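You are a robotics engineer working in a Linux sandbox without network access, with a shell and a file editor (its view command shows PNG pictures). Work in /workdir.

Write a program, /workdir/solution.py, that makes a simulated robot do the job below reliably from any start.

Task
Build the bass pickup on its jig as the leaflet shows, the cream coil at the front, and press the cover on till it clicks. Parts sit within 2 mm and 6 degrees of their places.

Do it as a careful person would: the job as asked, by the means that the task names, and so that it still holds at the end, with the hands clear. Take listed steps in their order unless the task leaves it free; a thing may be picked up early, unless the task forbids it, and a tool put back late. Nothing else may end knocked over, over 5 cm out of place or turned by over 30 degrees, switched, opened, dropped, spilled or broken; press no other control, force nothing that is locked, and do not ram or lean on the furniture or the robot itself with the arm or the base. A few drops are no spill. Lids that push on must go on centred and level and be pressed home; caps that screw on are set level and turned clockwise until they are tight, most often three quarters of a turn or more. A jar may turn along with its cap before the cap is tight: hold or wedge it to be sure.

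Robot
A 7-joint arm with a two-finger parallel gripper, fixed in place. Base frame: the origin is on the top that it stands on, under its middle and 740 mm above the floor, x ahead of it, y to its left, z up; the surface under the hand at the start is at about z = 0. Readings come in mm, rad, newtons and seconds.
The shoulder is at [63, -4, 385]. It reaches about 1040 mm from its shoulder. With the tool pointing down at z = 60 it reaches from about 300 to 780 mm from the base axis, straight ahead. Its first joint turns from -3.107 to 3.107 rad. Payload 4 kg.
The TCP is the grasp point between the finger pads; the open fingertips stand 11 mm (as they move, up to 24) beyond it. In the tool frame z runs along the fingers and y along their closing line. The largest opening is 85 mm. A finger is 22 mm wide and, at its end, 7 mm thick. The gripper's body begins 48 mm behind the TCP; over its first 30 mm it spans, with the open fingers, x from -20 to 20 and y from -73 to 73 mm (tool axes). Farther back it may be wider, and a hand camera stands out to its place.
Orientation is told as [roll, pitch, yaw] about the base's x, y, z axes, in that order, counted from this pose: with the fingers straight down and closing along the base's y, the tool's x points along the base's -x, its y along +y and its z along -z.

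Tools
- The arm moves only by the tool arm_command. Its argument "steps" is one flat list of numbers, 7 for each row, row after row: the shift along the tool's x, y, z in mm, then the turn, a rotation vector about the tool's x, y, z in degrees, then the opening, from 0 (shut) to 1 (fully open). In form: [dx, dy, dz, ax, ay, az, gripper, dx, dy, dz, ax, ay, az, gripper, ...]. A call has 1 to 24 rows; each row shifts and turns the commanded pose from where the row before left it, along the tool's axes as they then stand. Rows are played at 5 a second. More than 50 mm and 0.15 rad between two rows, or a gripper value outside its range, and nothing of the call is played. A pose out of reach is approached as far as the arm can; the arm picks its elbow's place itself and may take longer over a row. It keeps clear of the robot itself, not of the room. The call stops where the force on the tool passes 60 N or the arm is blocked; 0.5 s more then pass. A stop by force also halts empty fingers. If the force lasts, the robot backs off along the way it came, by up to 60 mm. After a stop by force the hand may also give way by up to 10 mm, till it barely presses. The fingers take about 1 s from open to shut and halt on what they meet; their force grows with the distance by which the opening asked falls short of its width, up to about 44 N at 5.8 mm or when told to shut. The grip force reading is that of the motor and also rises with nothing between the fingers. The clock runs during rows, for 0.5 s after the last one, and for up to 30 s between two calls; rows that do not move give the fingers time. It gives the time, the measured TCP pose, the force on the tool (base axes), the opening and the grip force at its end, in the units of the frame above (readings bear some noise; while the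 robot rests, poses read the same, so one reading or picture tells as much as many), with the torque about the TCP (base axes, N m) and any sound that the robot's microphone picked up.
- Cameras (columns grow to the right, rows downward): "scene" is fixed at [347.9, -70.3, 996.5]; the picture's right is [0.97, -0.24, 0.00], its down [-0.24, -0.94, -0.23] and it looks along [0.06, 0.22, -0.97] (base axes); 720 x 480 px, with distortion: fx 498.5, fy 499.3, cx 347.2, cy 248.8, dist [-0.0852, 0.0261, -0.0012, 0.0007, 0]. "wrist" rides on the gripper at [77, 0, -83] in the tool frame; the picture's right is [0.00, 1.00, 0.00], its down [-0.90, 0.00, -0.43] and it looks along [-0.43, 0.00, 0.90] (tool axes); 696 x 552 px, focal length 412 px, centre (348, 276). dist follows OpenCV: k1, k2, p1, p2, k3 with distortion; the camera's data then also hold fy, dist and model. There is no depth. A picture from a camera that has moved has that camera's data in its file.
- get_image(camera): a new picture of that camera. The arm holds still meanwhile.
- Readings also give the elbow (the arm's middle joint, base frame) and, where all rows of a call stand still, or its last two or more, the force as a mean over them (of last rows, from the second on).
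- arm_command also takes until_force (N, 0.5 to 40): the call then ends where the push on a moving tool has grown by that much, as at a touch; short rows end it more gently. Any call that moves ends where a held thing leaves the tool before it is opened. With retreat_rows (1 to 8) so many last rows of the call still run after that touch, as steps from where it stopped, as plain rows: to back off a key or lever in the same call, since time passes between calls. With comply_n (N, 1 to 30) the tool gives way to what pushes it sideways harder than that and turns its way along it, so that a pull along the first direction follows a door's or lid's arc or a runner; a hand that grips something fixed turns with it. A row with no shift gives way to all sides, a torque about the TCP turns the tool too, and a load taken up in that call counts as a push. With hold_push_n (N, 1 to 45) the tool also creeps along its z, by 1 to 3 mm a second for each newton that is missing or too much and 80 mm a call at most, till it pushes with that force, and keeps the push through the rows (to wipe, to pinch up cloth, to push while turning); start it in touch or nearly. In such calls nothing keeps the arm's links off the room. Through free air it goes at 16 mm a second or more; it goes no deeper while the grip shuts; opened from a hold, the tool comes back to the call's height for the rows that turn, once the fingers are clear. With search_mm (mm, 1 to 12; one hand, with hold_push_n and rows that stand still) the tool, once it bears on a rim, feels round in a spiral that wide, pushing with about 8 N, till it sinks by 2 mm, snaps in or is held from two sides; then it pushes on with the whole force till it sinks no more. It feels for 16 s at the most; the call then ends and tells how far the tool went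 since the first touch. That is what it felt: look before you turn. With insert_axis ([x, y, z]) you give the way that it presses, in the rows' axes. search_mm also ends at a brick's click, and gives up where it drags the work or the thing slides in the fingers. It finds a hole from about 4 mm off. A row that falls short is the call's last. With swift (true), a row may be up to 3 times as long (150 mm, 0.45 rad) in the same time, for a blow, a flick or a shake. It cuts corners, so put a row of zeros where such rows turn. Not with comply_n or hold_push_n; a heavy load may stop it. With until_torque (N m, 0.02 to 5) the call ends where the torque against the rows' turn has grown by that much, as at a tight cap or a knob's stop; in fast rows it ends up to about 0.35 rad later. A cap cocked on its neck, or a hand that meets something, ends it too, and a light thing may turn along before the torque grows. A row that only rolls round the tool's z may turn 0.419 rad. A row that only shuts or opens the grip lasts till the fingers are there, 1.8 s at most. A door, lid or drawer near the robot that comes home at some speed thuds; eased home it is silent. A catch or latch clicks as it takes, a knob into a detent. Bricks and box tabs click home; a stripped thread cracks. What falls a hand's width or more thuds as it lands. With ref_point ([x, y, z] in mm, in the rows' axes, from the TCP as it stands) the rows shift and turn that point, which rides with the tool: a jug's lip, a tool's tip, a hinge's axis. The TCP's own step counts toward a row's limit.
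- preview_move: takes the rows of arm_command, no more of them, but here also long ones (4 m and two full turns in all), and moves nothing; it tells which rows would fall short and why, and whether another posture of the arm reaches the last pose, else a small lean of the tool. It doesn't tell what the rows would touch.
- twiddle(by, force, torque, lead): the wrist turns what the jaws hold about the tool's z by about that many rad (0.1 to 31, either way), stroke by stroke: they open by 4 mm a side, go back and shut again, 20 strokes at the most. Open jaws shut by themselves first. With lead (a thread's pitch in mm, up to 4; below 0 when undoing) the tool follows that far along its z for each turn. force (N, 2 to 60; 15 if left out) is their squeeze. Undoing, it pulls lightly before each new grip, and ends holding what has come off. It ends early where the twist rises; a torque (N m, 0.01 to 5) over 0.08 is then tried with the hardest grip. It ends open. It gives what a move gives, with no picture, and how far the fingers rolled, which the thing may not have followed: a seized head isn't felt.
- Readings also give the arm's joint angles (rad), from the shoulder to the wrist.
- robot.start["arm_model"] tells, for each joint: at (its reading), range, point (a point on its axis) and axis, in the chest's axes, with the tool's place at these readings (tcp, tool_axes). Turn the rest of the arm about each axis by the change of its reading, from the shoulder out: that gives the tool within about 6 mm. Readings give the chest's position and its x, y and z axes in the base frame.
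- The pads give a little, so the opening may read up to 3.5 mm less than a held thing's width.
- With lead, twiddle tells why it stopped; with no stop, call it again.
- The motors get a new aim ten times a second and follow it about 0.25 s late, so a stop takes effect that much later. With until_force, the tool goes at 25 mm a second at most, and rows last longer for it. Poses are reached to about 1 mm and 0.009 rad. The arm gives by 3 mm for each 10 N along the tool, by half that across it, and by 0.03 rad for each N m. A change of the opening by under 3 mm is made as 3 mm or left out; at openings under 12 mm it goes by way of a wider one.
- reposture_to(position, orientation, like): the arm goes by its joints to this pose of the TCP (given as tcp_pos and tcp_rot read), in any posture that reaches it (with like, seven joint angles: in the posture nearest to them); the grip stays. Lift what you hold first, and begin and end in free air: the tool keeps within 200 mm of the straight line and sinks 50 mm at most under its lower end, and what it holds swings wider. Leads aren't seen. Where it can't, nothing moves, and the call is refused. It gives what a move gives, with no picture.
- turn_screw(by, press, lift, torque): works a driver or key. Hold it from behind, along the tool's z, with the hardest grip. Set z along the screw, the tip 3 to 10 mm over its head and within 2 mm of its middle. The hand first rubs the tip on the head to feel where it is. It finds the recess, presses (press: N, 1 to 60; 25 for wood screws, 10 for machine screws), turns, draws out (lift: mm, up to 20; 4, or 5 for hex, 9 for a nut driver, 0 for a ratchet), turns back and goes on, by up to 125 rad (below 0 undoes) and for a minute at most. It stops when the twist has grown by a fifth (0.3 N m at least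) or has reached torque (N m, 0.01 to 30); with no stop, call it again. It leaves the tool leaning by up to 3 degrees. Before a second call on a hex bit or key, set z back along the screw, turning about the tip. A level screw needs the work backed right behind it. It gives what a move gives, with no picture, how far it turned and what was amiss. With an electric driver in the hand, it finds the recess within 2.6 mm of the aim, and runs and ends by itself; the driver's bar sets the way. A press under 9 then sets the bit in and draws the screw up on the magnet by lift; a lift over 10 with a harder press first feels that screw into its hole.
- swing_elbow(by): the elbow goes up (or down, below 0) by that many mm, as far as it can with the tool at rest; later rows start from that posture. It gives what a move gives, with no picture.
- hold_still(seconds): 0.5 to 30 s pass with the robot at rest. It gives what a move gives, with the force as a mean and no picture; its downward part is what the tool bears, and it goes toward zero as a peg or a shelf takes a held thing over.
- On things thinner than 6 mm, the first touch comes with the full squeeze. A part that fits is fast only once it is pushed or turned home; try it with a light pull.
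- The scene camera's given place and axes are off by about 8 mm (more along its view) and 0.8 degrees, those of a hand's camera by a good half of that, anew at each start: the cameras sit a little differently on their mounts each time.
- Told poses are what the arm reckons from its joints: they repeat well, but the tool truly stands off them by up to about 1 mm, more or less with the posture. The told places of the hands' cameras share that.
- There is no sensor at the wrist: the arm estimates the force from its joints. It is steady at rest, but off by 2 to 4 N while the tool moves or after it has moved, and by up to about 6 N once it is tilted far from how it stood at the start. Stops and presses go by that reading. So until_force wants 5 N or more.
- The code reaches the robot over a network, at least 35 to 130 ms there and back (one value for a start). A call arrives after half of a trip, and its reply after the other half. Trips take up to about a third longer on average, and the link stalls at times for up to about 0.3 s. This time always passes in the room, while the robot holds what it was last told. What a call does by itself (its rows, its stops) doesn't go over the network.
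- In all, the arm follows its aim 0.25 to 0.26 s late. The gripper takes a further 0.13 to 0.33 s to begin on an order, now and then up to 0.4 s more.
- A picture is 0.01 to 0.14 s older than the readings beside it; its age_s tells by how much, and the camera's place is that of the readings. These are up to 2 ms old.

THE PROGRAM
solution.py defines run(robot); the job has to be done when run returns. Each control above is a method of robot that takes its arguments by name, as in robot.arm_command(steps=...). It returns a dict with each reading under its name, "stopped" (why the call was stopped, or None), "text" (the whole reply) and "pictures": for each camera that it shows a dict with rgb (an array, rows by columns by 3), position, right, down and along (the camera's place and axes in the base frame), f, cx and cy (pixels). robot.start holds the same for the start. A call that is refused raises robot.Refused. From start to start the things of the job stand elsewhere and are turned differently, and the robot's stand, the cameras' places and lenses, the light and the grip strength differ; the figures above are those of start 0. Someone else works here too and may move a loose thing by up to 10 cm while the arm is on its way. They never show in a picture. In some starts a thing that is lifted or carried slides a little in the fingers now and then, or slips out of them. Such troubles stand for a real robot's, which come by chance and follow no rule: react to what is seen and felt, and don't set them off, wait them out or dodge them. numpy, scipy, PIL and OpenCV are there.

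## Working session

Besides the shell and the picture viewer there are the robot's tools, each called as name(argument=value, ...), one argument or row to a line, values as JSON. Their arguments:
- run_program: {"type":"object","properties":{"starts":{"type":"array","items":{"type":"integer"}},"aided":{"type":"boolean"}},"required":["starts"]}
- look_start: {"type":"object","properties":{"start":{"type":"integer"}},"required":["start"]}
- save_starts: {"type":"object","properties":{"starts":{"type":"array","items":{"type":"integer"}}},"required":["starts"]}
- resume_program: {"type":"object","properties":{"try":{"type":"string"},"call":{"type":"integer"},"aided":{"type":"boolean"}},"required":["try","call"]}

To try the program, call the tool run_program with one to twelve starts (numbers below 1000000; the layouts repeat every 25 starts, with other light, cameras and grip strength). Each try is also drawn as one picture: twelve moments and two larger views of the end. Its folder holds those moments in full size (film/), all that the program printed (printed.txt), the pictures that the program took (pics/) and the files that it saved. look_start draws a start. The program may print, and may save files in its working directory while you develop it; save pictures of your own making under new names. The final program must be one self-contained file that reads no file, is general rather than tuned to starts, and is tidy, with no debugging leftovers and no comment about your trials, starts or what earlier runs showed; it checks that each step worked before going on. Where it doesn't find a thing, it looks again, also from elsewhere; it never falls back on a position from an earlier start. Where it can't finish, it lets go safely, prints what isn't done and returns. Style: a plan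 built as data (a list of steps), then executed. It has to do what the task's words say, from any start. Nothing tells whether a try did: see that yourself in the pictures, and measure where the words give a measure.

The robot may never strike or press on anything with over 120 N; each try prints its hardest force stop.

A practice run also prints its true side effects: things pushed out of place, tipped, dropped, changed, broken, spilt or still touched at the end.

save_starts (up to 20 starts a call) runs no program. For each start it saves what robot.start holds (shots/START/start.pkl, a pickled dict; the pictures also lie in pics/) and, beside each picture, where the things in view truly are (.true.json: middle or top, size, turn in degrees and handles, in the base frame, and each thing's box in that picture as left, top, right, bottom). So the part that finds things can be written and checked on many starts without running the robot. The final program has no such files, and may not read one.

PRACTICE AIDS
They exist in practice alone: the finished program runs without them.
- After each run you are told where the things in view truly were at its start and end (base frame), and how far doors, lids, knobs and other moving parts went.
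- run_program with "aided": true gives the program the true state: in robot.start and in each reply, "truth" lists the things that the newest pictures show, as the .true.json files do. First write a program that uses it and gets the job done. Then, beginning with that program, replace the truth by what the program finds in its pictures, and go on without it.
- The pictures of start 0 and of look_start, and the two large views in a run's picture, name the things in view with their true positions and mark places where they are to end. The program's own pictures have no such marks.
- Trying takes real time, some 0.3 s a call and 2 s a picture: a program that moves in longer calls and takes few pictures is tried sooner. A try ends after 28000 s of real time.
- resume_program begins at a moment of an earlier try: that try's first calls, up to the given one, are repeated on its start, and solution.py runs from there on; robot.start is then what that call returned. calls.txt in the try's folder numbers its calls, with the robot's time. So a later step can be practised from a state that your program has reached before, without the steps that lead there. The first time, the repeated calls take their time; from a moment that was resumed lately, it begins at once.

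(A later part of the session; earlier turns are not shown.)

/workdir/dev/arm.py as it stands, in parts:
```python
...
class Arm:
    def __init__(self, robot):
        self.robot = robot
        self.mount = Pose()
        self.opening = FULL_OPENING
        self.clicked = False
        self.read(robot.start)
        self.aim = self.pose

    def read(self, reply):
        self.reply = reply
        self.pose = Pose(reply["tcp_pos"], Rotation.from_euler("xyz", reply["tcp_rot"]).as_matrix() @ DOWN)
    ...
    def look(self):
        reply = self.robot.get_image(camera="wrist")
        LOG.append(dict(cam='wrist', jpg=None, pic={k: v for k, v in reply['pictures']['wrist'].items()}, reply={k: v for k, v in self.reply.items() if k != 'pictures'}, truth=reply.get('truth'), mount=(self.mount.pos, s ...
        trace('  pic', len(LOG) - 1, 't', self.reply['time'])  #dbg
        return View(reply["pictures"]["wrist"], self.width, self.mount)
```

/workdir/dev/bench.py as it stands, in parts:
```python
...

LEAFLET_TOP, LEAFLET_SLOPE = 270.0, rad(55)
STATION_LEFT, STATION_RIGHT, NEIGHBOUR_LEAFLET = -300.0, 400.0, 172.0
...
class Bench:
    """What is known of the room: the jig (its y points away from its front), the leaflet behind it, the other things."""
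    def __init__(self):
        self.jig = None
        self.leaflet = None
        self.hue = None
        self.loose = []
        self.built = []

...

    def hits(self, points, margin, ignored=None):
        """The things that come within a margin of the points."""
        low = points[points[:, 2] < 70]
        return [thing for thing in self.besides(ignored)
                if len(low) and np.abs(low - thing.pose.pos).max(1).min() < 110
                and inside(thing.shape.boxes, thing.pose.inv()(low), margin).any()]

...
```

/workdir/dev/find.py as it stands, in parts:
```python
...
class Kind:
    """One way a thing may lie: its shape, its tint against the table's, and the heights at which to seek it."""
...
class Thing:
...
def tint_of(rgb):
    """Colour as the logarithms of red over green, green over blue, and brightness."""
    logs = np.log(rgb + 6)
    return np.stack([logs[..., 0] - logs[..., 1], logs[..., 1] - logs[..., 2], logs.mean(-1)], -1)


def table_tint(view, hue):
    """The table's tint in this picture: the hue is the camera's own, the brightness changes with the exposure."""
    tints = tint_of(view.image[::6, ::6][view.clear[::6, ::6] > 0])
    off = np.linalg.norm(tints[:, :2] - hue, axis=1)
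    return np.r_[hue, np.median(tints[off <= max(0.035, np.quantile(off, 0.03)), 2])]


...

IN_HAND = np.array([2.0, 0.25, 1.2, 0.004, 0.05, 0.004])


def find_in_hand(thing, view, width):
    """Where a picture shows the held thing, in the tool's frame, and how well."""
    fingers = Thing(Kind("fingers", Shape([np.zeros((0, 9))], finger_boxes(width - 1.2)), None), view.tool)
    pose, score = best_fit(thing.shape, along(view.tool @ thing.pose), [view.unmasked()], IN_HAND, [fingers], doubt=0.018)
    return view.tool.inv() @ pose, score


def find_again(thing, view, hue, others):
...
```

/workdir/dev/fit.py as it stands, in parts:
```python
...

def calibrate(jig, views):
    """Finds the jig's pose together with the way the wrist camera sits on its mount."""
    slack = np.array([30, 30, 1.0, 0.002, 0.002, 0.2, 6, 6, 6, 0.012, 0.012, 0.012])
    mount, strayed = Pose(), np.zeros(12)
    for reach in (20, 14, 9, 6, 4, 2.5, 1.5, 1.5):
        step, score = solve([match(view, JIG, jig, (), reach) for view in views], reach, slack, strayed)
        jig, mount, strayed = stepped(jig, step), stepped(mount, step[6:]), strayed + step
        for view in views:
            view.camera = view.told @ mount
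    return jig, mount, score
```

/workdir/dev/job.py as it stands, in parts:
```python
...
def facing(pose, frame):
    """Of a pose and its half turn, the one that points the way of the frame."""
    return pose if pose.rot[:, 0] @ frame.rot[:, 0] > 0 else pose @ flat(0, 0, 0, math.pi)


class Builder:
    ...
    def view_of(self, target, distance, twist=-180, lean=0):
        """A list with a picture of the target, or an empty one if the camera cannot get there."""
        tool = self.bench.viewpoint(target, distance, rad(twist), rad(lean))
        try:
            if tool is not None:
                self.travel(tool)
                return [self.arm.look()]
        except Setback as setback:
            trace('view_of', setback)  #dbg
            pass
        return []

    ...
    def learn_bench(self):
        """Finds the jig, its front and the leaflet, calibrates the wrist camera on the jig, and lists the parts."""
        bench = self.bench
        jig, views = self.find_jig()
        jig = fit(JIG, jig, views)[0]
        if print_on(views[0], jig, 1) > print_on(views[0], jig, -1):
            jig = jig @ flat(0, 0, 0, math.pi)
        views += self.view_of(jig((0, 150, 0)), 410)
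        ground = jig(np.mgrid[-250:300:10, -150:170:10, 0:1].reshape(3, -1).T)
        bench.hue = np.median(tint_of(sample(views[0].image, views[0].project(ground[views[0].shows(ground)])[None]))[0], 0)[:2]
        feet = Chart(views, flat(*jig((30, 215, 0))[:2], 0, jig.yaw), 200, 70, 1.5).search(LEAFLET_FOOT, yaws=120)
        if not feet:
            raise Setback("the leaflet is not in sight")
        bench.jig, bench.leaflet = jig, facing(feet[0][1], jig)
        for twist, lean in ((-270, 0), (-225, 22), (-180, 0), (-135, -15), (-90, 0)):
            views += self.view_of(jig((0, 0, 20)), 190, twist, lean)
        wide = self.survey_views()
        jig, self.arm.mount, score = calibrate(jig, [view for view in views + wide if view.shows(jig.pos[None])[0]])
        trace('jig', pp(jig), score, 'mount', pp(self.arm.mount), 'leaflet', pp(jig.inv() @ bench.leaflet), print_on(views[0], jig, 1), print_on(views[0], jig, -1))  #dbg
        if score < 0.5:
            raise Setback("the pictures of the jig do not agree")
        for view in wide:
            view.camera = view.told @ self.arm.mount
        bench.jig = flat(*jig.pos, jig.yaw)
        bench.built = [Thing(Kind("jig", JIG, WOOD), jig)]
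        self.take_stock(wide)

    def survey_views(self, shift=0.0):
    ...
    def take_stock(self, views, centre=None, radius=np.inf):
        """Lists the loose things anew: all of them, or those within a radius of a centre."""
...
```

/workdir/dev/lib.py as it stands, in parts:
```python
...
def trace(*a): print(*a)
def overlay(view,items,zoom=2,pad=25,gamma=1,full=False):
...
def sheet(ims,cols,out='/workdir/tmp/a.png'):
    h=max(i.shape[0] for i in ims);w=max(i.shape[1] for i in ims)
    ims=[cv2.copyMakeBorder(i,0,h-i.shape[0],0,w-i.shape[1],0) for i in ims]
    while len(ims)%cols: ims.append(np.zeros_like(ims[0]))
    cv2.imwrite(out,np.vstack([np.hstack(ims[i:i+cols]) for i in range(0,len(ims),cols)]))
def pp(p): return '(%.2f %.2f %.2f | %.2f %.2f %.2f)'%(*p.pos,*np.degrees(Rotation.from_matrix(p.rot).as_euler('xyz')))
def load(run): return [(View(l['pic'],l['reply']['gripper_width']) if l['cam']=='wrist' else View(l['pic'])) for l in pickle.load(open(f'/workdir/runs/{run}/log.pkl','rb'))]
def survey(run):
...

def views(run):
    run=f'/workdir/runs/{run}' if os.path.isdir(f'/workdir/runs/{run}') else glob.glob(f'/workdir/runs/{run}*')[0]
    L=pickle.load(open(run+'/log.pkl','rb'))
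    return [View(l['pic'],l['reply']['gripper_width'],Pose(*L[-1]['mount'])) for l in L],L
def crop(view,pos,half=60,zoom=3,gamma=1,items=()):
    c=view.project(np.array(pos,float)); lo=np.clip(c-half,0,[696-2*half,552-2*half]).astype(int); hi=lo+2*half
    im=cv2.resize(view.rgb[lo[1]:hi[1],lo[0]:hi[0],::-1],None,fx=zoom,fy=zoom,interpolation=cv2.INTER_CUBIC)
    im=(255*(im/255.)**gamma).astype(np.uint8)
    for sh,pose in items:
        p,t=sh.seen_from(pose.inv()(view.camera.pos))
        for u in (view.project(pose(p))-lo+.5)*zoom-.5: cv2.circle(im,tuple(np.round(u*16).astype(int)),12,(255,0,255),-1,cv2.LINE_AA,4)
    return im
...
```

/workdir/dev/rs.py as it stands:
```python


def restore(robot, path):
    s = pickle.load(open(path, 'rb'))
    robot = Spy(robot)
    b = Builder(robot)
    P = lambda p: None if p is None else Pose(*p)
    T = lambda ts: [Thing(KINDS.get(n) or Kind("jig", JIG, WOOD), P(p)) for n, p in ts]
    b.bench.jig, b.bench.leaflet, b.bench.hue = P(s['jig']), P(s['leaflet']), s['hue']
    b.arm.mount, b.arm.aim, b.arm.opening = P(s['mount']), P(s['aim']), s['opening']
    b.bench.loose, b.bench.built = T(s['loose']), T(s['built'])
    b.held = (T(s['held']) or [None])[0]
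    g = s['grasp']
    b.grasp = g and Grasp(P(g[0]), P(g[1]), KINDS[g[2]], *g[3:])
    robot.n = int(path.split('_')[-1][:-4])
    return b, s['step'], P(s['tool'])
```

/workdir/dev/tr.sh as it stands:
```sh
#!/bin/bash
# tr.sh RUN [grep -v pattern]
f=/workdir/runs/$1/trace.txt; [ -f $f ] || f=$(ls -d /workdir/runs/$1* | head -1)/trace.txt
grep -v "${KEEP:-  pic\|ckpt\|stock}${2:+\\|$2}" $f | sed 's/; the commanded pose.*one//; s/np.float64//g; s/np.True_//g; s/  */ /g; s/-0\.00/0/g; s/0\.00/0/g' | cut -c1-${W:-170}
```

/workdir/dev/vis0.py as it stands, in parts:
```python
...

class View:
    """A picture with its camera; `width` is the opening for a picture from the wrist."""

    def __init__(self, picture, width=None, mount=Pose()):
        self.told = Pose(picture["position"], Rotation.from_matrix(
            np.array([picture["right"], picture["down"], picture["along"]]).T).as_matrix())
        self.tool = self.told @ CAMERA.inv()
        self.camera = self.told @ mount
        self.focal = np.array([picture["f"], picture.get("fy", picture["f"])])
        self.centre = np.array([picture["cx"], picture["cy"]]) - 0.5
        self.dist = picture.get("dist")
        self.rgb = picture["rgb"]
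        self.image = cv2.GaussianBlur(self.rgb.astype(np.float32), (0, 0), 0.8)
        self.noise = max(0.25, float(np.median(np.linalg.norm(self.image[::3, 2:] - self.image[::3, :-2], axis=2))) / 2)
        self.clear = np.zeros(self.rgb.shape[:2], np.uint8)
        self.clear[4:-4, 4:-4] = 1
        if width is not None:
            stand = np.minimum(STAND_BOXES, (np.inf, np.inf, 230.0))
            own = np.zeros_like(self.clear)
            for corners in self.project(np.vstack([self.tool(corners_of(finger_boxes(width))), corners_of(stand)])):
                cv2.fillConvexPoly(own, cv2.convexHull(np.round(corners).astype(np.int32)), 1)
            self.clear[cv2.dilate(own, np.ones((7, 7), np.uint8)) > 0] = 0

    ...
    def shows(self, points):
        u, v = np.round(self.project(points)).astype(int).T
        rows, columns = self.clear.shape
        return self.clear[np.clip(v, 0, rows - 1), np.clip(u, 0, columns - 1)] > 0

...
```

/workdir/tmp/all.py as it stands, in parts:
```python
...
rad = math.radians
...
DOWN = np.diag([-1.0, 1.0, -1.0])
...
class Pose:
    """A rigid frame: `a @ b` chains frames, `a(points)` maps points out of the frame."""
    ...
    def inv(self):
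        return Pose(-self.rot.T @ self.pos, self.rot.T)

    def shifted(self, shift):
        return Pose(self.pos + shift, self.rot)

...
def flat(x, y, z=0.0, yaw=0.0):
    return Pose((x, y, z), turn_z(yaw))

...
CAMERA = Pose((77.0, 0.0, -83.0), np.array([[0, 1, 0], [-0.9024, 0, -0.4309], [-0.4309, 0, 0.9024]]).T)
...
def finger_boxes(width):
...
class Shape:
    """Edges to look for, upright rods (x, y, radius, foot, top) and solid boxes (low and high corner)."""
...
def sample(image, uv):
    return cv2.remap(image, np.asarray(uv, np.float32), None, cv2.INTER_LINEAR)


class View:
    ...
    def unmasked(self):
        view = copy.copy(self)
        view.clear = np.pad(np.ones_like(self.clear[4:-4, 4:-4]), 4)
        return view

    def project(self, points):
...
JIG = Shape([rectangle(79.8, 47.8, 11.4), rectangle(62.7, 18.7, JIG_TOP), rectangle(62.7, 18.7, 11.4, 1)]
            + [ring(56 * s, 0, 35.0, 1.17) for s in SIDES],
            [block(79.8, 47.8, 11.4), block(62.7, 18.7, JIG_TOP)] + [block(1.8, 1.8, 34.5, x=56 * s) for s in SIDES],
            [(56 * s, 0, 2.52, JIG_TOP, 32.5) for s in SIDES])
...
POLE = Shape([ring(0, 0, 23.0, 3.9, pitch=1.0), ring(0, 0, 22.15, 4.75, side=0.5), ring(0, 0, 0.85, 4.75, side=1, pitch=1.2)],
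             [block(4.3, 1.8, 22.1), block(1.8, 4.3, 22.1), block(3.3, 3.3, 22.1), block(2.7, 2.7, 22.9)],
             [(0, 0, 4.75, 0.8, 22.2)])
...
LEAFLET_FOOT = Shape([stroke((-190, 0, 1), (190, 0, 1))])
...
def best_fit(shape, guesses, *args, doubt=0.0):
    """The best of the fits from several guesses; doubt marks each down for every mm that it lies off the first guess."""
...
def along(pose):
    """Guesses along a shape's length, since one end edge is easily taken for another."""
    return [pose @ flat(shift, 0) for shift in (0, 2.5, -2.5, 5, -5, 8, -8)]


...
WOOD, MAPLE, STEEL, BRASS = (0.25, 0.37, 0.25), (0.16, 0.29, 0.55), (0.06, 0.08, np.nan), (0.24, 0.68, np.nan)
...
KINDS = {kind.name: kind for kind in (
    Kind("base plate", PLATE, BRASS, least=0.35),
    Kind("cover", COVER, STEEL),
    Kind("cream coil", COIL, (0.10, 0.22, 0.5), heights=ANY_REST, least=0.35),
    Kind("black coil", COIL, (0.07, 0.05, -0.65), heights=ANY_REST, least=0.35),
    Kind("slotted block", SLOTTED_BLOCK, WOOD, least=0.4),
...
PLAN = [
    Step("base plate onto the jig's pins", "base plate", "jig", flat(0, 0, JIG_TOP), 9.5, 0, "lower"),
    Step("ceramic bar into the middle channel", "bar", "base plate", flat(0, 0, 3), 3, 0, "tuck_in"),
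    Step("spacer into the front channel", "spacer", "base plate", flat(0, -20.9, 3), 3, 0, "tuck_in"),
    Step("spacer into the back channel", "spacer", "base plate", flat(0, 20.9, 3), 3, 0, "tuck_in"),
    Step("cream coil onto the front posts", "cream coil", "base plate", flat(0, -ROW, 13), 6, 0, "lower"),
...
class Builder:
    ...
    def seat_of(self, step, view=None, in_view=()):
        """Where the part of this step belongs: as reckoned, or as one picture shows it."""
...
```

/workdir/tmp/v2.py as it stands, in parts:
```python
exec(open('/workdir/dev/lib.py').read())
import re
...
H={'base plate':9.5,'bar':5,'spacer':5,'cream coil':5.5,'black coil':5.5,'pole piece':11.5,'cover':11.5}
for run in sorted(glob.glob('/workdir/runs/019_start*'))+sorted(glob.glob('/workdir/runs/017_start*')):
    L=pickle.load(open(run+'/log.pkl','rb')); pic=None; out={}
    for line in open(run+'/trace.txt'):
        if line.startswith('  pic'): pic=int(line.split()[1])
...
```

```bash
cd /workdir
for k in 8 10 12 14; do echo == $k; KEEP='ckpt\|stock' W=125 dev/tr.sh 019_start$k 'base \[' | sed -n '/^again base/,/DONE base/p' | grep -v "pic\|peck\|seated\|DONE\|SETB"; done; KEEP='ckpt\|stock' W=125 dev/tr.sh 019_start11 | sed -n '/DONE pole piece into hole 3 of the black/,$p' | head -24
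```

```text
== 8
again base plate [((0.7), '(685.16 -527.01 8.70 | 2.83 7.68 -141.53)', )]
take base plate tool (640.73 -541.89 36.23 | -7.53 19.97 135.95) held (10.89 -36.88 38.40 | 164.23 2.74 99.62) 2.6 15 False
 shut (-0.11 0.05 -0.50 | 0.05 0 0.23) 2.4 31.9
 held (0.03 0.29 -0.44 | -0.05 -0.54 -0.52) 0.70
aside (545.13 -359.79 0.16 | 0 0 143.44)
 down [ 0.8 -0.02 -0.47] [ 0.2 -0.8 0.2]
again base plate [((0.65), '(546.32 -359.10 0.36 | -0.19 -0.17 142.83)', )]
take base plate tool (539.95 -354.36 20.45 | -0.19 -0.17 142.83) held (8.00 0 20.07 | 180 0 180) 54.7 67 True
 shut (-0.66 0.71 3.05 | 0.08 -0.17 -0.10) 50.4 36.6
 miss (-0.66 0.71 3.05 | 0.08 -0.17 -0.10) 50.4
again base plate [((0.65), '(548.00 -357.65 0.44 | -0.07 -0.24 142.69)', )]
take base plate tool (548.05 -357.72 20.50 | -0.07 -0.24 142.69) held (0 0 20.07 | 180 0 180) 54.7 62 True
 shut (-1.18 0.18 3.30 | 0.07 -0.07 0.04) 50.4 35.1
 miss (-1.18 0.18 3.30 | 0.07 -0.07 0.04) 50.4
again base plate [((0.65), '(549.31 -356.63 0.46 | -0.25 -0.15 142.64)', np.False_)]
again base plate [((0.65), '(549.51 -356.72 0.16 | 0.12 -0.19 142.65)', np.False_)]
take base plate tool (549.39 -356.71 19.99 | 0.24 -0.39 142.49) held (0 0 20.07 | 180 0 180) 54.7 62 True
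 shut (-0.44 -0.40 0.41 | 0.16 0.01 0.12) 54.8 36.9
 held (-0.17 -0.19 -0.09 | -0.06 0.16 0.07) 0.63
== 10
again base plate [((0.76), '(537.38 -445.42 0.62 | 0.09 -0.04 74.08)', )]
take base plate tool (537.41 -445.44 20.69 | 0.09 -0.04 74.08) held (0 0 20.07 | 180 0 180) 54.7 67 True
 shut (-0.06 1.15 3.01 | -0.09 -0.27 0.12) 50.4 40.4
 miss (-0.06 1.15 3.01 | -0.09 -0.27 0.12) 50.4
again base plate [((0.74), '(538.34 -446.15 1.15 | 0.28 -0.17 74.13)', )]
take base plate tool (538.42 -446.23 21.21 | -0.28 0.17 -105.87) held (0 0 20.07 | 180 0 0) 54.7 67 True
 shut (0.46 -1.15 2.49 | 0.17 0.06 -0.24) 50.4 39.4
 miss (0.46 -1.15 2.49 | 0.17 0.06 -0.24) 50.4
again base plate [((0.75), '(539.51 -446.72 0.50 | 0.13 -0.08 74.05)', )]
take base plate tool (539.54 -446.76 20.56 | 0.13 -0.08 74.05) held (0 0 20.07 | 180 0 180) 54.7 67 True
 shut (-0.82 0.91 2.44 | 0.04 -0.08 0.03) 52.8 41.4
 held (0.42 0.60 1.58 | -0.04 0.28 0.03) 0.35
== 12
again base plate [((0.81), '(721.49 -547.10 0.42 | 0.62 -0.09 -155.93)', )]
take base plate tool (687.15 -570.46 34.79 | 0.33 24.55 134.20) held (-7.74 -41.10 34.02 | 157.30 8.00 108.39) 2.6 15 False
 shut (-0.33 0.08 0.74 | 0.20 0.03 -0.01) 2.3 27.5
 held (-0.40 0.35 -0.72 | -0.18 0.13 0.10) 0.78
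aside (373.51 -332.34 0.39 | 0 0 -106.67)
 down [ 0.16 -0.57 -0.26] [ 0.1 -0.4 0.3]
again base plate [((0.75), '(372.80 -333.05 0.39 | -0.31 0.27 -106.01)', )]
take base plate tool (372.88 -333.17 20.46 | 0.31 -0.27 73.99) held (0 0 20.07 | 180 0 0) 54.7 67 True
 shut (-0.77 0.33 3.24 | -0.08 -0.27 0.09) 50.4 31.7
 miss (-0.77 0.33 3.24 | -0.08 -0.27 0.09) 50.4
again base plate [((0.75), '(372.22 -333.20 0.55 | -0.20 0.32 -105.89)', )]
take base plate tool (370.07 -341.02 20.57 | 0.20 -0.32 74.11) held (-8.00 0 20.07 | 180 0 0) 54.7 67 True
 shut (-0.18 0.70 3.24 | -0.08 -0.20 -0.14) 50.4 32.4
 miss (-0.18 0.70 3.24 | -0.08 -0.20 -0.14) 50.4
again base plate [((0.73), '(371.92 -333.49 0.28 | 0.38 -0.05 73.97)', )]
take base plate tool (372.04 -333.54 20.35 | 0.38 -0.05 73.97) held (0 0 20.07 | 180 0 180) 54.7 67 True
 shut (-0.12 -0.22 -0.05 | -0.09 0.06 -0.18) 55.2 32.0
 held (0.54 -0.19 -0.26 | -0.04 -0.09 -0.13) 0.65
== 14
again base plate [((0.69), '(600.40 -435.44 0.56 | 0.46 0.32 47.24)', )]
take base plate tool (600.60 -435.47 20.62 | -0.46 -0.32 -132.76) held (0 0 20.07 | 180 0 0) 54.7 67 True
 shut (-0.03 -1.72 2.98 | 0.35 0.08 0.06) 50.4 36.5
 miss (-0.03 -1.72 2.98 | 0.35 0.08 0.06) 50.4
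again base plate [((0.74), '(600.69 -436.12 0.36 | -0.28 -0.09 47.36)', )]
take base plate tool (600.60 -436.08 20.42 | -0.28 -0.09 47.36) held (0 0 20.07 | 180 0 180) 54.7 67 True
 shut (0.25 0.75 2.17 | -0.23 0.13 -0.15) 52.9 36.5
 held (-0.06 -0.87 -0.27 | 0.07 -0.21 -0.01) 0.46
DONE pole piece into hole 3 of the black coil 422.6 call 219
 pic 61 t 425.3
again pole piece [((0.34), '(694.77 -76.01 9.00 | 0 0 0)', )]
SETBACK the pole piece is not where it was
 pic 62 t 428.5
 pic 63 t 430.5
 pic 64 t 432.5
 pic 65 t 434.3
 pic 66 t 442.4
again lying pole piece []
SETBACK the lying pole piece is not where it was
 pic 67 t 447.5
 pic 68 t 449.3
 pic 69 t 451.3
 pic 70 t 453.1
 pic 71 t 458.9
again lying pole piece []
take lying pole piece tool (676.53 -96.52 26.50 | 0 35.00 -101.96) held (8.40 0 32.50 | 180 55.00 0) 9.5 22 False
 shut (0.05 -0.03 0.41 | 0.08 -0.01 -0.12) 9.6 42.7
 pic 72 t 467.5
 held (0.09 -0.02 0.25 | 0 0.16 0) 0.46
SETBACK no free place on the table
 pic 73 t 474.6
 held (-0.04 -0.03 -0.02 | 0 0.03 0) 0.49
```

```bash
cd /workdir && cat > dev/ed.py <<'EOF'
def sub(path, old, new, n=1):
    path='/workdir/dev/'+path
    s=open(path).read(); assert s.count(old)>=1, (path, old); assert n==0 or s.count(old)==1, ('many',path,old)
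    open(path,'w').write(s.replace(old,new))
def between(path, a, b, new):
    path='/workdir/dev/'+path
    s=open(path).read(); i=s.index(a); j=s.index(b,i+1) if b else len(s)
    open(path,'w').write(s[:i]+new+s[j:])
EOF
python - <<'EOF'
exec(open('/workdir/dev/ed.py').read())
between('vis0.py','class View:','        self.focal =','''def camera_of(picture):
    return Pose(picture["position"], Rotation.from_matrix(
        np.array([picture["right"], picture["down"], picture["along"]]).T).as_matrix())


class View:
    """A picture with its camera; one from the wrist is placed by the tool's pose and the camera's mount on it."""

    def __init__(self, picture, tool=None, mount=None, width=None):
        self.tool = tool
        self.camera = camera_of(picture) if tool is None else tool @ mount
''')
sub('vis0.py','        if width is not None:\n','        if tool is not None:\n')
sub('vis0.py','np.vstack([self.tool(corners_of','np.vstack([tool(corners_of')
sub('fit.py','def calibrate(jig, views):','def calibrate(jig, mount, views):')
sub('fit.py','mount, strayed = Pose(), np.zeros(12)','strayed = np.zeros(12)')
sub('fit.py','view.camera = view.told @ mount','view.camera = view.tool @ mount')
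sub('fit.py','0.002, 0.002, 0.2, 6, 6, 6,','0.002, 0.002, 0.2, 8, 8, 8,')
sub('job.py','view.camera = view.told @ self.arm.mount','view.camera = view.tool @ self.arm.mount')
sub('job.py','calibrate(jig, [view','calibrate(jig, self.arm.mount, [view')
sub('job.py',"'mount', pp(self.arm.mount)","'mount', pp(CAMERA.inv() @ self.arm.mount)")
sub('arm.py','        self.mount = Pose()\n','')
sub('arm.py','''        self.aim = self.pose

    def read''','''        self.aim = self.pose
        self.mount = self.pose.inv() @ camera_of(robot.start["pictures"]["wrist"])

    def read''')
sub('arm.py','''        reply = self.robot.get_image(camera="wrist")
''','''        reply = self.robot.get_image(camera="wrist")
        self.read(reply)
''')
sub('arm.py','View(reply["pictures"]["wrist"], self.width, self.mount)','View(reply["pictures"]["wrist"], self.pose, self.mount, self.width)')
between('lib.py','def load(run)','def views(run)','')
between('lib.py','def views(run)','def crop','''def tool_of(r): return Pose(r["tcp_pos"], Rotation.from_euler("xyz", r["tcp_rot"]).as_matrix() @ DOWN)
def views(run):
    run=f'/workdir/runs/{run}' if os.path.isdir(f'/workdir/runs/{run}') else glob.glob(f'/workdir/runs/{run}*')[0]
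    L=pickle.load(open(run+'/log.pkl','rb')); m=Pose(*L[-1]['mount'])
    old=np.linalg.norm(m.pos)<50
    V=[View(l['pic'],tool_of(l['reply']),CAMERA@m if old else m,l['reply']['gripper_width']) for l in L]
    if old:
        g=pickle.load(open(sorted(glob.glob(run+'/state_*.pkl'))[0],'rb'))['jig']
        jig,m,sc=calibrate(Pose(*g),CAMERA@m,[v for v in V[:19] if v.shows(g[0][None])[0]])
        for v in V: v.camera=v.tool@m
        L[0]['jig']=jig; L[0]['score']=sc
    else: L[0]['jig']=Pose(*pickle.load(open(sorted(glob.glob(run+'/state_*.pkl'))[0],'rb'))['jig'])
    L[0]['run']=run; L[0]['mount']=m
    return V,L
def state(L,n=None):
    f=sorted(glob.glob(L[0]['run']+'/state_*.pkl'),key=lambda p:int(p.split('_')[-1][:-4]))
    return pickle.load(open(f[0] if n is None else L[0]['run']+f'/state_{n}.pkl','rb'))
''')
EOF
cat > tmp/v3.py <<'EOF'
exec(open('/workdir/dev/lib.py').read())
P={}
for k in range(25):
    T=[]
    for f in glob.glob(f'shots/{k}/pics/*.true.json')+glob.glob(f'shots/{k}/*.true.json'):
        d=json.load(open(f)); T+=d if isinstance(d,list) else d.get('things',[])
    if k==0: print([t['name'] for t in T])
for run in sorted(glob.glob('/workdir/runs/019_start*'))+sorted(glob.glob('/workdir/runs/017_start*')):
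    V,L=views(run.split('/')[-1]); jig=L[0]['jig']; lf=jig.inv()@Pose(*state(L)['leaflet'])
    T=[]
    for l in L[:19]:
        for t in l['truth'] or []:
            if not any(t['name']==u['name'] and np.linalg.norm(np.subtract(t['centre'],u['centre']))<3 for u in T): T.append(t)
    q=np.array([jig.inv()(t['centre']) for t in T if any(w in t['name'] for w in ('piece','coil','cover','bar','spacer','base plate'))])
    lt=[(jig.inv()(t['centre']).round(),t['size']) for t in T if 'leaflet' in t['name']]
    print(run[-8:],'%.2f'%L[0]['score'],pp(jig),len(q),q.min(0)[:2].round(),q.max(0)[:2].round(),lf.pos[:2].round(),lt[:1])
EOF
python tmp/v3.py
```

```text
['pickup base plate', 'ceramic bar', 'maple spacer', 'cream coil', 'maple spacer', 'black coil', 'pole piece', 'pole piece', 'pole piece', 'pole piece', 'pole piece', 'pole piece', 'pole piece', 'pole piece', 'pickup cover', 'leaflet', 'pickup base plate', 'ceramic bar', 'maple spacer', 'cream coil', 'maple spacer', 'black coil', 'pole piece', 'pole piece', 'pole piece', 'pole piece', 'pole piece', 'pole piece', 'pole piece', 'pole piece', 'pickup cover', 'leaflet']
9_start1 0.78 (600.89 -275.65 -0.06 | -0.03 0.05 -44.99) 15 [-271. -123.] [284. 175.] [ 11. 215.] [(array([ 39., 313., 133.]), [420.0, 193.0, 265.0])]
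_start10 0.79 (601.11 -275.65 0.29 | 0.03 -0.04 -44.95) 15 [-295. -171.] [189. 169.] [-28. 228.] [(array([-49., 326., 133.]), [420.0, 193.0, 265.0])]
_start11 0.87 (601.22 -275.05 0.39 | 0.01 -0.02 -44.95) 15 [-229. -183.] [217. 204.] [ 13. 232.] [(array([-13., 332., 133.]), [420.0, 193.0, 265.0])]
_start12 0.84 (600.85 -275.87 0.49 | 0.05 -0.07 -45.05) 15 [-189. -154.] [278. 143.] [ 19. 184.] [(array([100., 275., 132.]), [420.0, 193.0, 265.0])]
_start13 0.83 (600.73 -275.77 -0.27 | 0.00 0.01 -45.01) 15 [-233. -167.] [164. 136.] [  9. 189.] [(array([-39., 291., 133.]), [420.0, 193.0, 265.0])]
_start14 0.84 (636.12 -311.15 -0.38 | 0.08 0.02 -44.99) 15 [-249. -158.] [182. 157.] [-14. 222.] [(array([ 20., 321., 133.]), [420.0, 193.0, 265.0])]
9_start3 0.83 (230.16 -319.75 0.22 | 0.05 -0.04 -89.92) 15 [-169. -185.] [273. 165.] [ 20. 227.] [(array([ 42., 316., 132.]), [420.0, 193.0, 265.0])]
9_start4 0.85 (636.80 -310.71 -0.51 | 0.07 -0.06 -44.98) 15 [-187. -201.] [213. 153.] [  9. 227.] [(array([ 10., 318., 133.]), [420.0, 193.0, 265.0])]
9_start5 0.82 (229.73 -420.01 -0.98 | 0.07 -0.05 -90.02) 15 [-181. -204.] [253. 200.] [ 63. 179.] [(array([110., 281., 134.]), [420.0, 193.0, 265.0])]
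9_start6 0.83 (601.23 -275.71 0.01 | 0.03 0.01 -44.96) 15 [-206. -167.] [258. 143.] [ 55. 184.] [(array([ 70., 280., 133.]), [420.0, 193.0, 265.0])]
9_start8 0.86 (600.76 -275.78 -0.74 | -0.01 -0.02 -45.02) 15 [-195. -214.] [237. 161.] [  7. 199.] [(array([ 54., 300., 134.]), [420.0, 193.0, 265.0])]
9_start9 0.84 (320.02 229.72 -0.12 | 0.03 -0.07 -0.04) 15 [-188. -179.] [207. 167.] [ 35. 203.] [(array([ 22., 300., 133.]), [420.0, 193.0, 265.0])]
7_start0 0.82 (319.91 229.72 -0.20 | -0.01 -0.01 0.03) 15 [-187. -149.] [284. 159.] [ 28. 207.] [(array([ 56., 300., 133.]), [420.0, 193.0, 265.0])]
7_start2 0.79 (229.77 -519.45 -0.32 | 0.02 0.11 -90.07) 15 [-229. -234.] [227. 159.] [ -2. 190.] [(array([ 42., 288., 133.]), [420.0, 193.0, 265.0])]
7_start7 0.86 (319.80 229.83 0.36 | 0.10 -0.05 -0.03) 15 [-172. -236.] [192. 164.] [ 46. 224.] [(array([ 49., 319., 132.]), [420.0, 193.0, 265.0])]
```

```bash
cd /workdir && cat > tmp/v1.py <<'EOF'
exec(open('/workdir/dev/lib.py').read())
ims=[]
for r in ('019_start5','019_start11'):
    V,L=views(r); lf=Pose(*state(L)['leaflet'])
    for k in (1,9): ims.append(overlay(V[k],[(LEAFLET_FOOT,lf)],zoom=0.9,full=True))
sheet(ims,2)
EOF
python tmp/v1.py
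```

```text
(no output)
```

View /workdir/tmp/a.png

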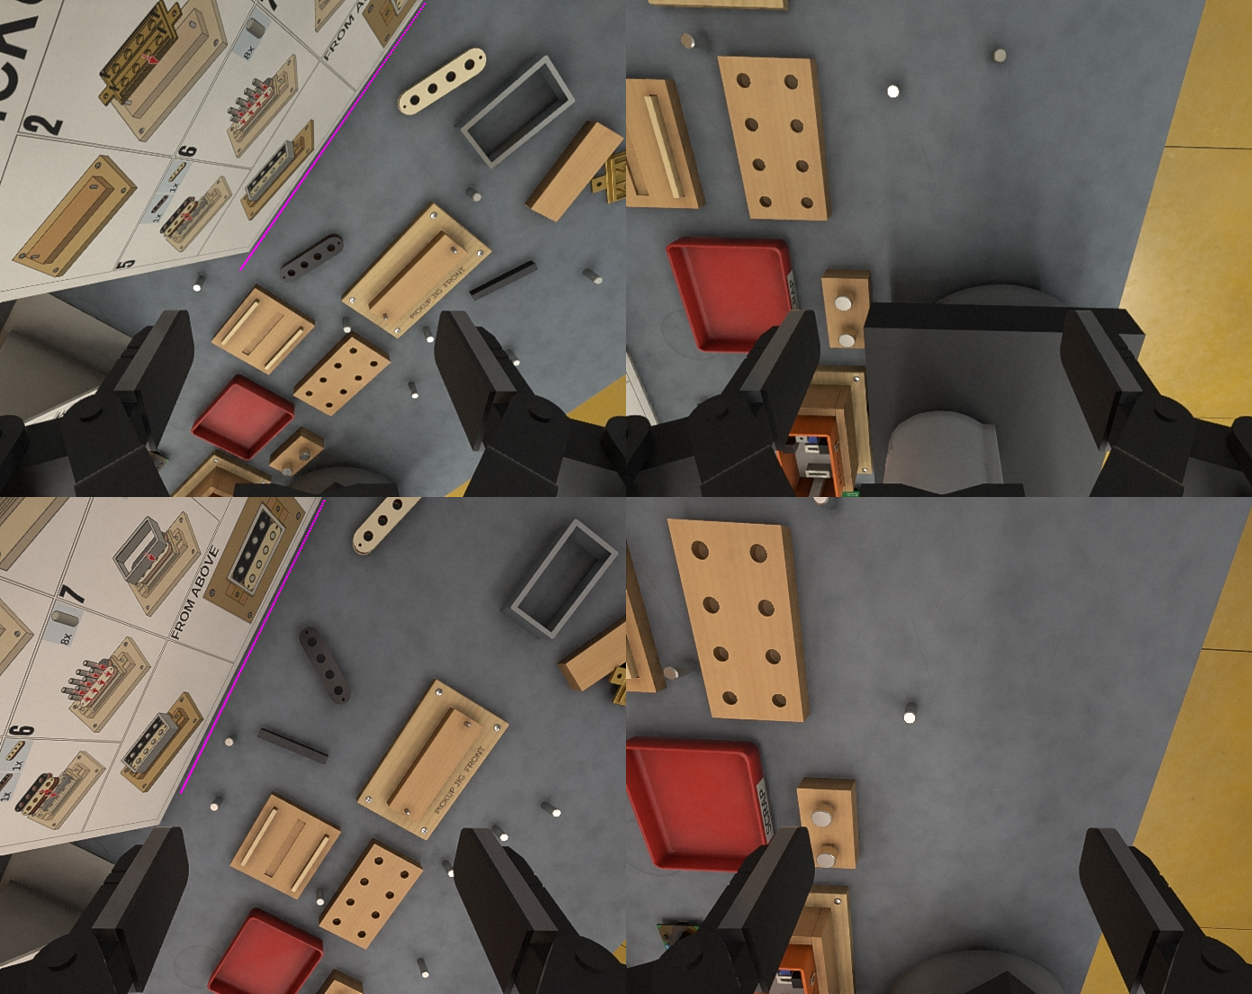

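```bash
cd /workdir && grep -H "^  held" runs/019_start*/trace.txt runs/017_start*/trace.txt | tr -d '(|)' | awk '{if ($3*$3>5 || $5*$5>3 || $7*$7>3 || $9<0.42) print}' | sed 's#runs/##; s#/trace.txt##' | head -30; grep -h "seated" runs/019_start*/trace.txt | tr -d '(|)[]' | awk '{print int($4*2+10.5)/2-5}' | sort -n | uniq -c | tr '\n' ';'
```

```text
019_start10:  held 0.42 0.60 1.58  -0.04 0.28 0.03 0.35
019_start14:  held 0.08 -0.04 -0.06  0.01 -0.53 -0.02 0.16
017_start0:  held 2.28 0.08 -0.32  0.10 0.02 0.04 0.76
     12 -1;     34 -0.5;     49 0;     33 0.5;      7 1;      1 1.5;      1 2;
```

```bash
cd /workdir && grep -B4 -A3 "0.53 -0.02) 0.16" runs/019_start14/trace.txt | cut -c1-150; python - <<'EOF'
exec(open('/workdir/dev/ed.py').read())
# ---- leaflet with ends
sub('bench.py','LEAFLET_TOP, LEAFLET_SLOPE = 270.0, rad(55)','LEAFLET_TOP, LEAFLET_SLOPE, LEAFLET_HALF, LEAFLET_DEPTH = 270.0, rad(55), 215.0, 90.0')
sub('bench.py','''        self.leaflet = None
''','''        self.leaflet = None
        self.leaflet_half = np.inf
''')
sub('bench.py','''        return (self.leaflet.inv()(points)[:, 1] < slope) & (u < STATION_RIGHT - margin) \\
''','''        aside, behind, _ = self.leaflet.inv()(points).T
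        return (behind < slope + LEAFLET_DEPTH * (np.abs(aside) > self.leaflet_half + margin)) & (u < STATION_RIGHT - margin) \\
''')
sub('bench.py','''    def hits(self''','''    def centre_leaflet(self, views):
        """Finds the leaflet's ends, as the stretch along its foot where the pictures show paper rather than table."""
        aside, up = np.mgrid[-500:500:5.0, 15:60:10.0]
        points = self.leaflet(np.dstack([aside, up / math.tan(LEAFLET_SLOPE), up])).reshape(-1, 3)
        paper = sum(view.shows(points) * np.sign(tint_of(sample(view.image, view.project(points)[None]))[0, :, 2]
                                                 - table_tint(view, self.hue)[2] - 0.25) for view in views)
        stretch = ndimage.uniform_filter1d(np.sign(paper).reshape(aside.shape).mean(1), round(2 * LEAFLET_HALF / 5))
        self.leaflet, self.leaflet_half = self.leaflet @ flat(aside[np.argmax(stretch), 0], 0), LEAFLET_HALF

    def hits(self''')
sub('job.py','''        self.take_stock(wide)
''','''        bench.centre_leaflet(views + wide)
        trace('leaflet', pp(jig.inv() @ bench.leaflet))  #dbg
        self.take_stock(wide)
''')
sub('job.py','''        bench.jig, bench.leaflet = jig, facing(feet[0][1], jig)''','''        bench.jig, bench.leaflet, bench.leaflet_half = jig, facing(feet[0][1], jig), np.inf''')
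sub('rs.py','''    b.arm.mount,''','''    b.bench.leaflet_half = LEAFLET_HALF
    b.arm.mount,''')
# ---- in-hand slack in tool axes
between('find.py','def find_in_hand','    return view.tool.inv()','''def find_in_hand(thing, view, width):
    """Where a picture shows the held thing, in the tool's frame, and how well; the pads leave it three freedoms."""
    fingers = Thing(Kind("fingers", Shape([np.zeros((0, 9))], finger_boxes(width - 1.2)), None), view.tool)
    slack = np.sqrt(np.square(IN_HAND) @ np.square(thing.pose.rot)).ravel()
    guesses = [view.tool @ thing.pose.shifted((guess.pos - thing.pose.pos) * (1, 0, 1)) for guess in along(thing.pose)]
    pose, score = best_fit(thing.shape, guesses, [view.unmasked()], slack, [fingers], doubt=0.018)
''')
sub('find.py','IN_HAND = np.array([2.0, 0.25, 1.2, 0.004, 0.05, 0.004])','IN_HAND = np.array([[2.0, 0.25, 1.2], [0.004, 0.05, 0.004]])')
EOF
cat > tmp/v3.py <<'EOF'
exec(open('/workdir/dev/lib.py').read())
for run in sorted(glob.glob('/workdir/runs/019_start*'))+sorted(glob.glob('/workdir/runs/017_start*')):
    V,L=views(run.split('/')[-1]); s=state(L); b=Bench(); b.jig=L[0]['jig']; b.leaflet=Pose(*s['leaflet']); b.hue=s['hue']
    b.centre_leaflet(V[:19])
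    lt=[t for l in L[:19] for t in l['truth'] if 'leaflet' in t['name']]
    lt=min(lt,key=lambda t:abs(b.jig.inv()(t['centre'])[0]))
    print(run[-8:],b.leaflet.inv()(lt['centre']).round(1),end='; ')
EOF
python tmp/v3.py
```

```text
again cream coil [(np.float64(0.79), '(875.64 -327.90 1.41 | -0.00 -0.00 86.75)', np.True_), (np.float64(0.35), '(874.82 -337.04 2.45 | -0.00 -0.00 86
take cream coil tool (869.99 -319.76 29.17 | -0.00 40.00 124.75) held (-10.26 0.00 27.64 | 180.00 40.00 180.00) 22.6 58 False
  shut (-2.32 0.66 1.21 | -0.32 -0.11 0.12) 24.1 37.5
  pic 33 t 231.6
  held (0.08 -0.04 -0.06 | 0.01 -0.53 -0.02) 0.16
aside (494.28 -423.21 0.41 | 0.00 0.00 75.74)
  down [0.32 0.18 1.2 ] [ 0.3  0.1 -0.6]
  pic 34 t 249.6
9_start1 [  0.5  97.1 133. ]; _start10 [  1.2  98.5 133. ]; _start11 [  1.4 100.3 133. ]; _start12 [ -2.3  93.7 133. ]; _start13 [  8.2  90.  133. ]; _start14 [ -0.2  96.7 133. ]; 9_start3 [  9.7  90.6 133. ]; 9_start4 [  1.5  90.  133. ]; 9_start5 [ -3.4 100.3 133. ]; 9_start6 [ -1.4  94.  133. ]; 9_start8 [ -0.8  96.8 133. ]; 9_start9 [  4.3  97.7 133. ]; 7_start0 [  2.9  95.8 133. ]; 7_start2 [ -1.1 100.6 133. ]; 7_start7 [  5.6  95.5 133. ]; 
```

```bash
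cd /workdir && python - <<'EOF'
exec(open('/workdir/dev/ed.py').read())
sub('bench.py','270.0, rad(55), 215.0, 90.0','270.0, rad(55), 210.0, 90.0')
sub('bench.py','self.leaflet @ flat(aside[np.argmax(stretch), 0], 0), LEAFLET_HALF','self.leaflet @ flat(aside[np.argmax(stretch), 0], 0), LEAFLET_HALF + 10')
sub('rs.py','= LEAFLET_HALF','= LEAFLET_HALF + 10')
EOF
cat >> dev/lib.py <<'EOF'
def offline(L,n=None):
    """a Builder without robot, from checkpoint n"""
    s=state(L,n); b=Builder.__new__(Builder); b.bench=Bench(); P=lambda p: None if p is None else Pose(*p)
    T=lambda ts:[Thing(KINDS.get(n) or Kind("jig",JIG,WOOD),P(p)) for n,p in ts]
    b.bench.jig,b.bench.leaflet,b.bench.hue=P(s['jig']),P(s['leaflet']),s['hue']; b.bench.leaflet_half=220
    b.bench.loose,b.bench.built=T(s['loose']),T(s['built'])
    d=L[0]['jig']@b.bench.built[0].pose.inv()
    for t in b.bench.things: t.pose=d@t.pose
    b.bench.jig=flat(*L[0]['jig'].pos,L[0]['jig'].yaw)
    return b,PLAN[s['step']],s
def events(L,word):
    pic=ck=None
    for line in open(L[0]['run']+'/trace.txt'):
        if line.startswith('  pic'): pic=int(line.split()[1])
        if line.startswith('  ckpt'): ck=int(line.split()[1])
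        if line.startswith(word): yield pic,ck,line.strip()
EOF
cat > tmp/v1.py <<'EOF'
exec(open('/workdir/dev/lib.py').read())
ims=[]
for r in ('019_start4','019_start6'):
    V,L=views(r)
    for pic,ck,line in events(L,'  astray'):
        b,step,s=offline(L,ck); seat=b.seat_of(step)
        for k in (pic-1,pic): ims.append(crop(V[k],seat((0,0,20)),75,3,items=[(POLE,seat)]+[(t.shape,t.pose) for t in b.bench.built if t.kind.name==step.base][:k-pic+1]))
sheet(ims,4)
EOF
python tmp/v1.py
```

```text
(no output)
```

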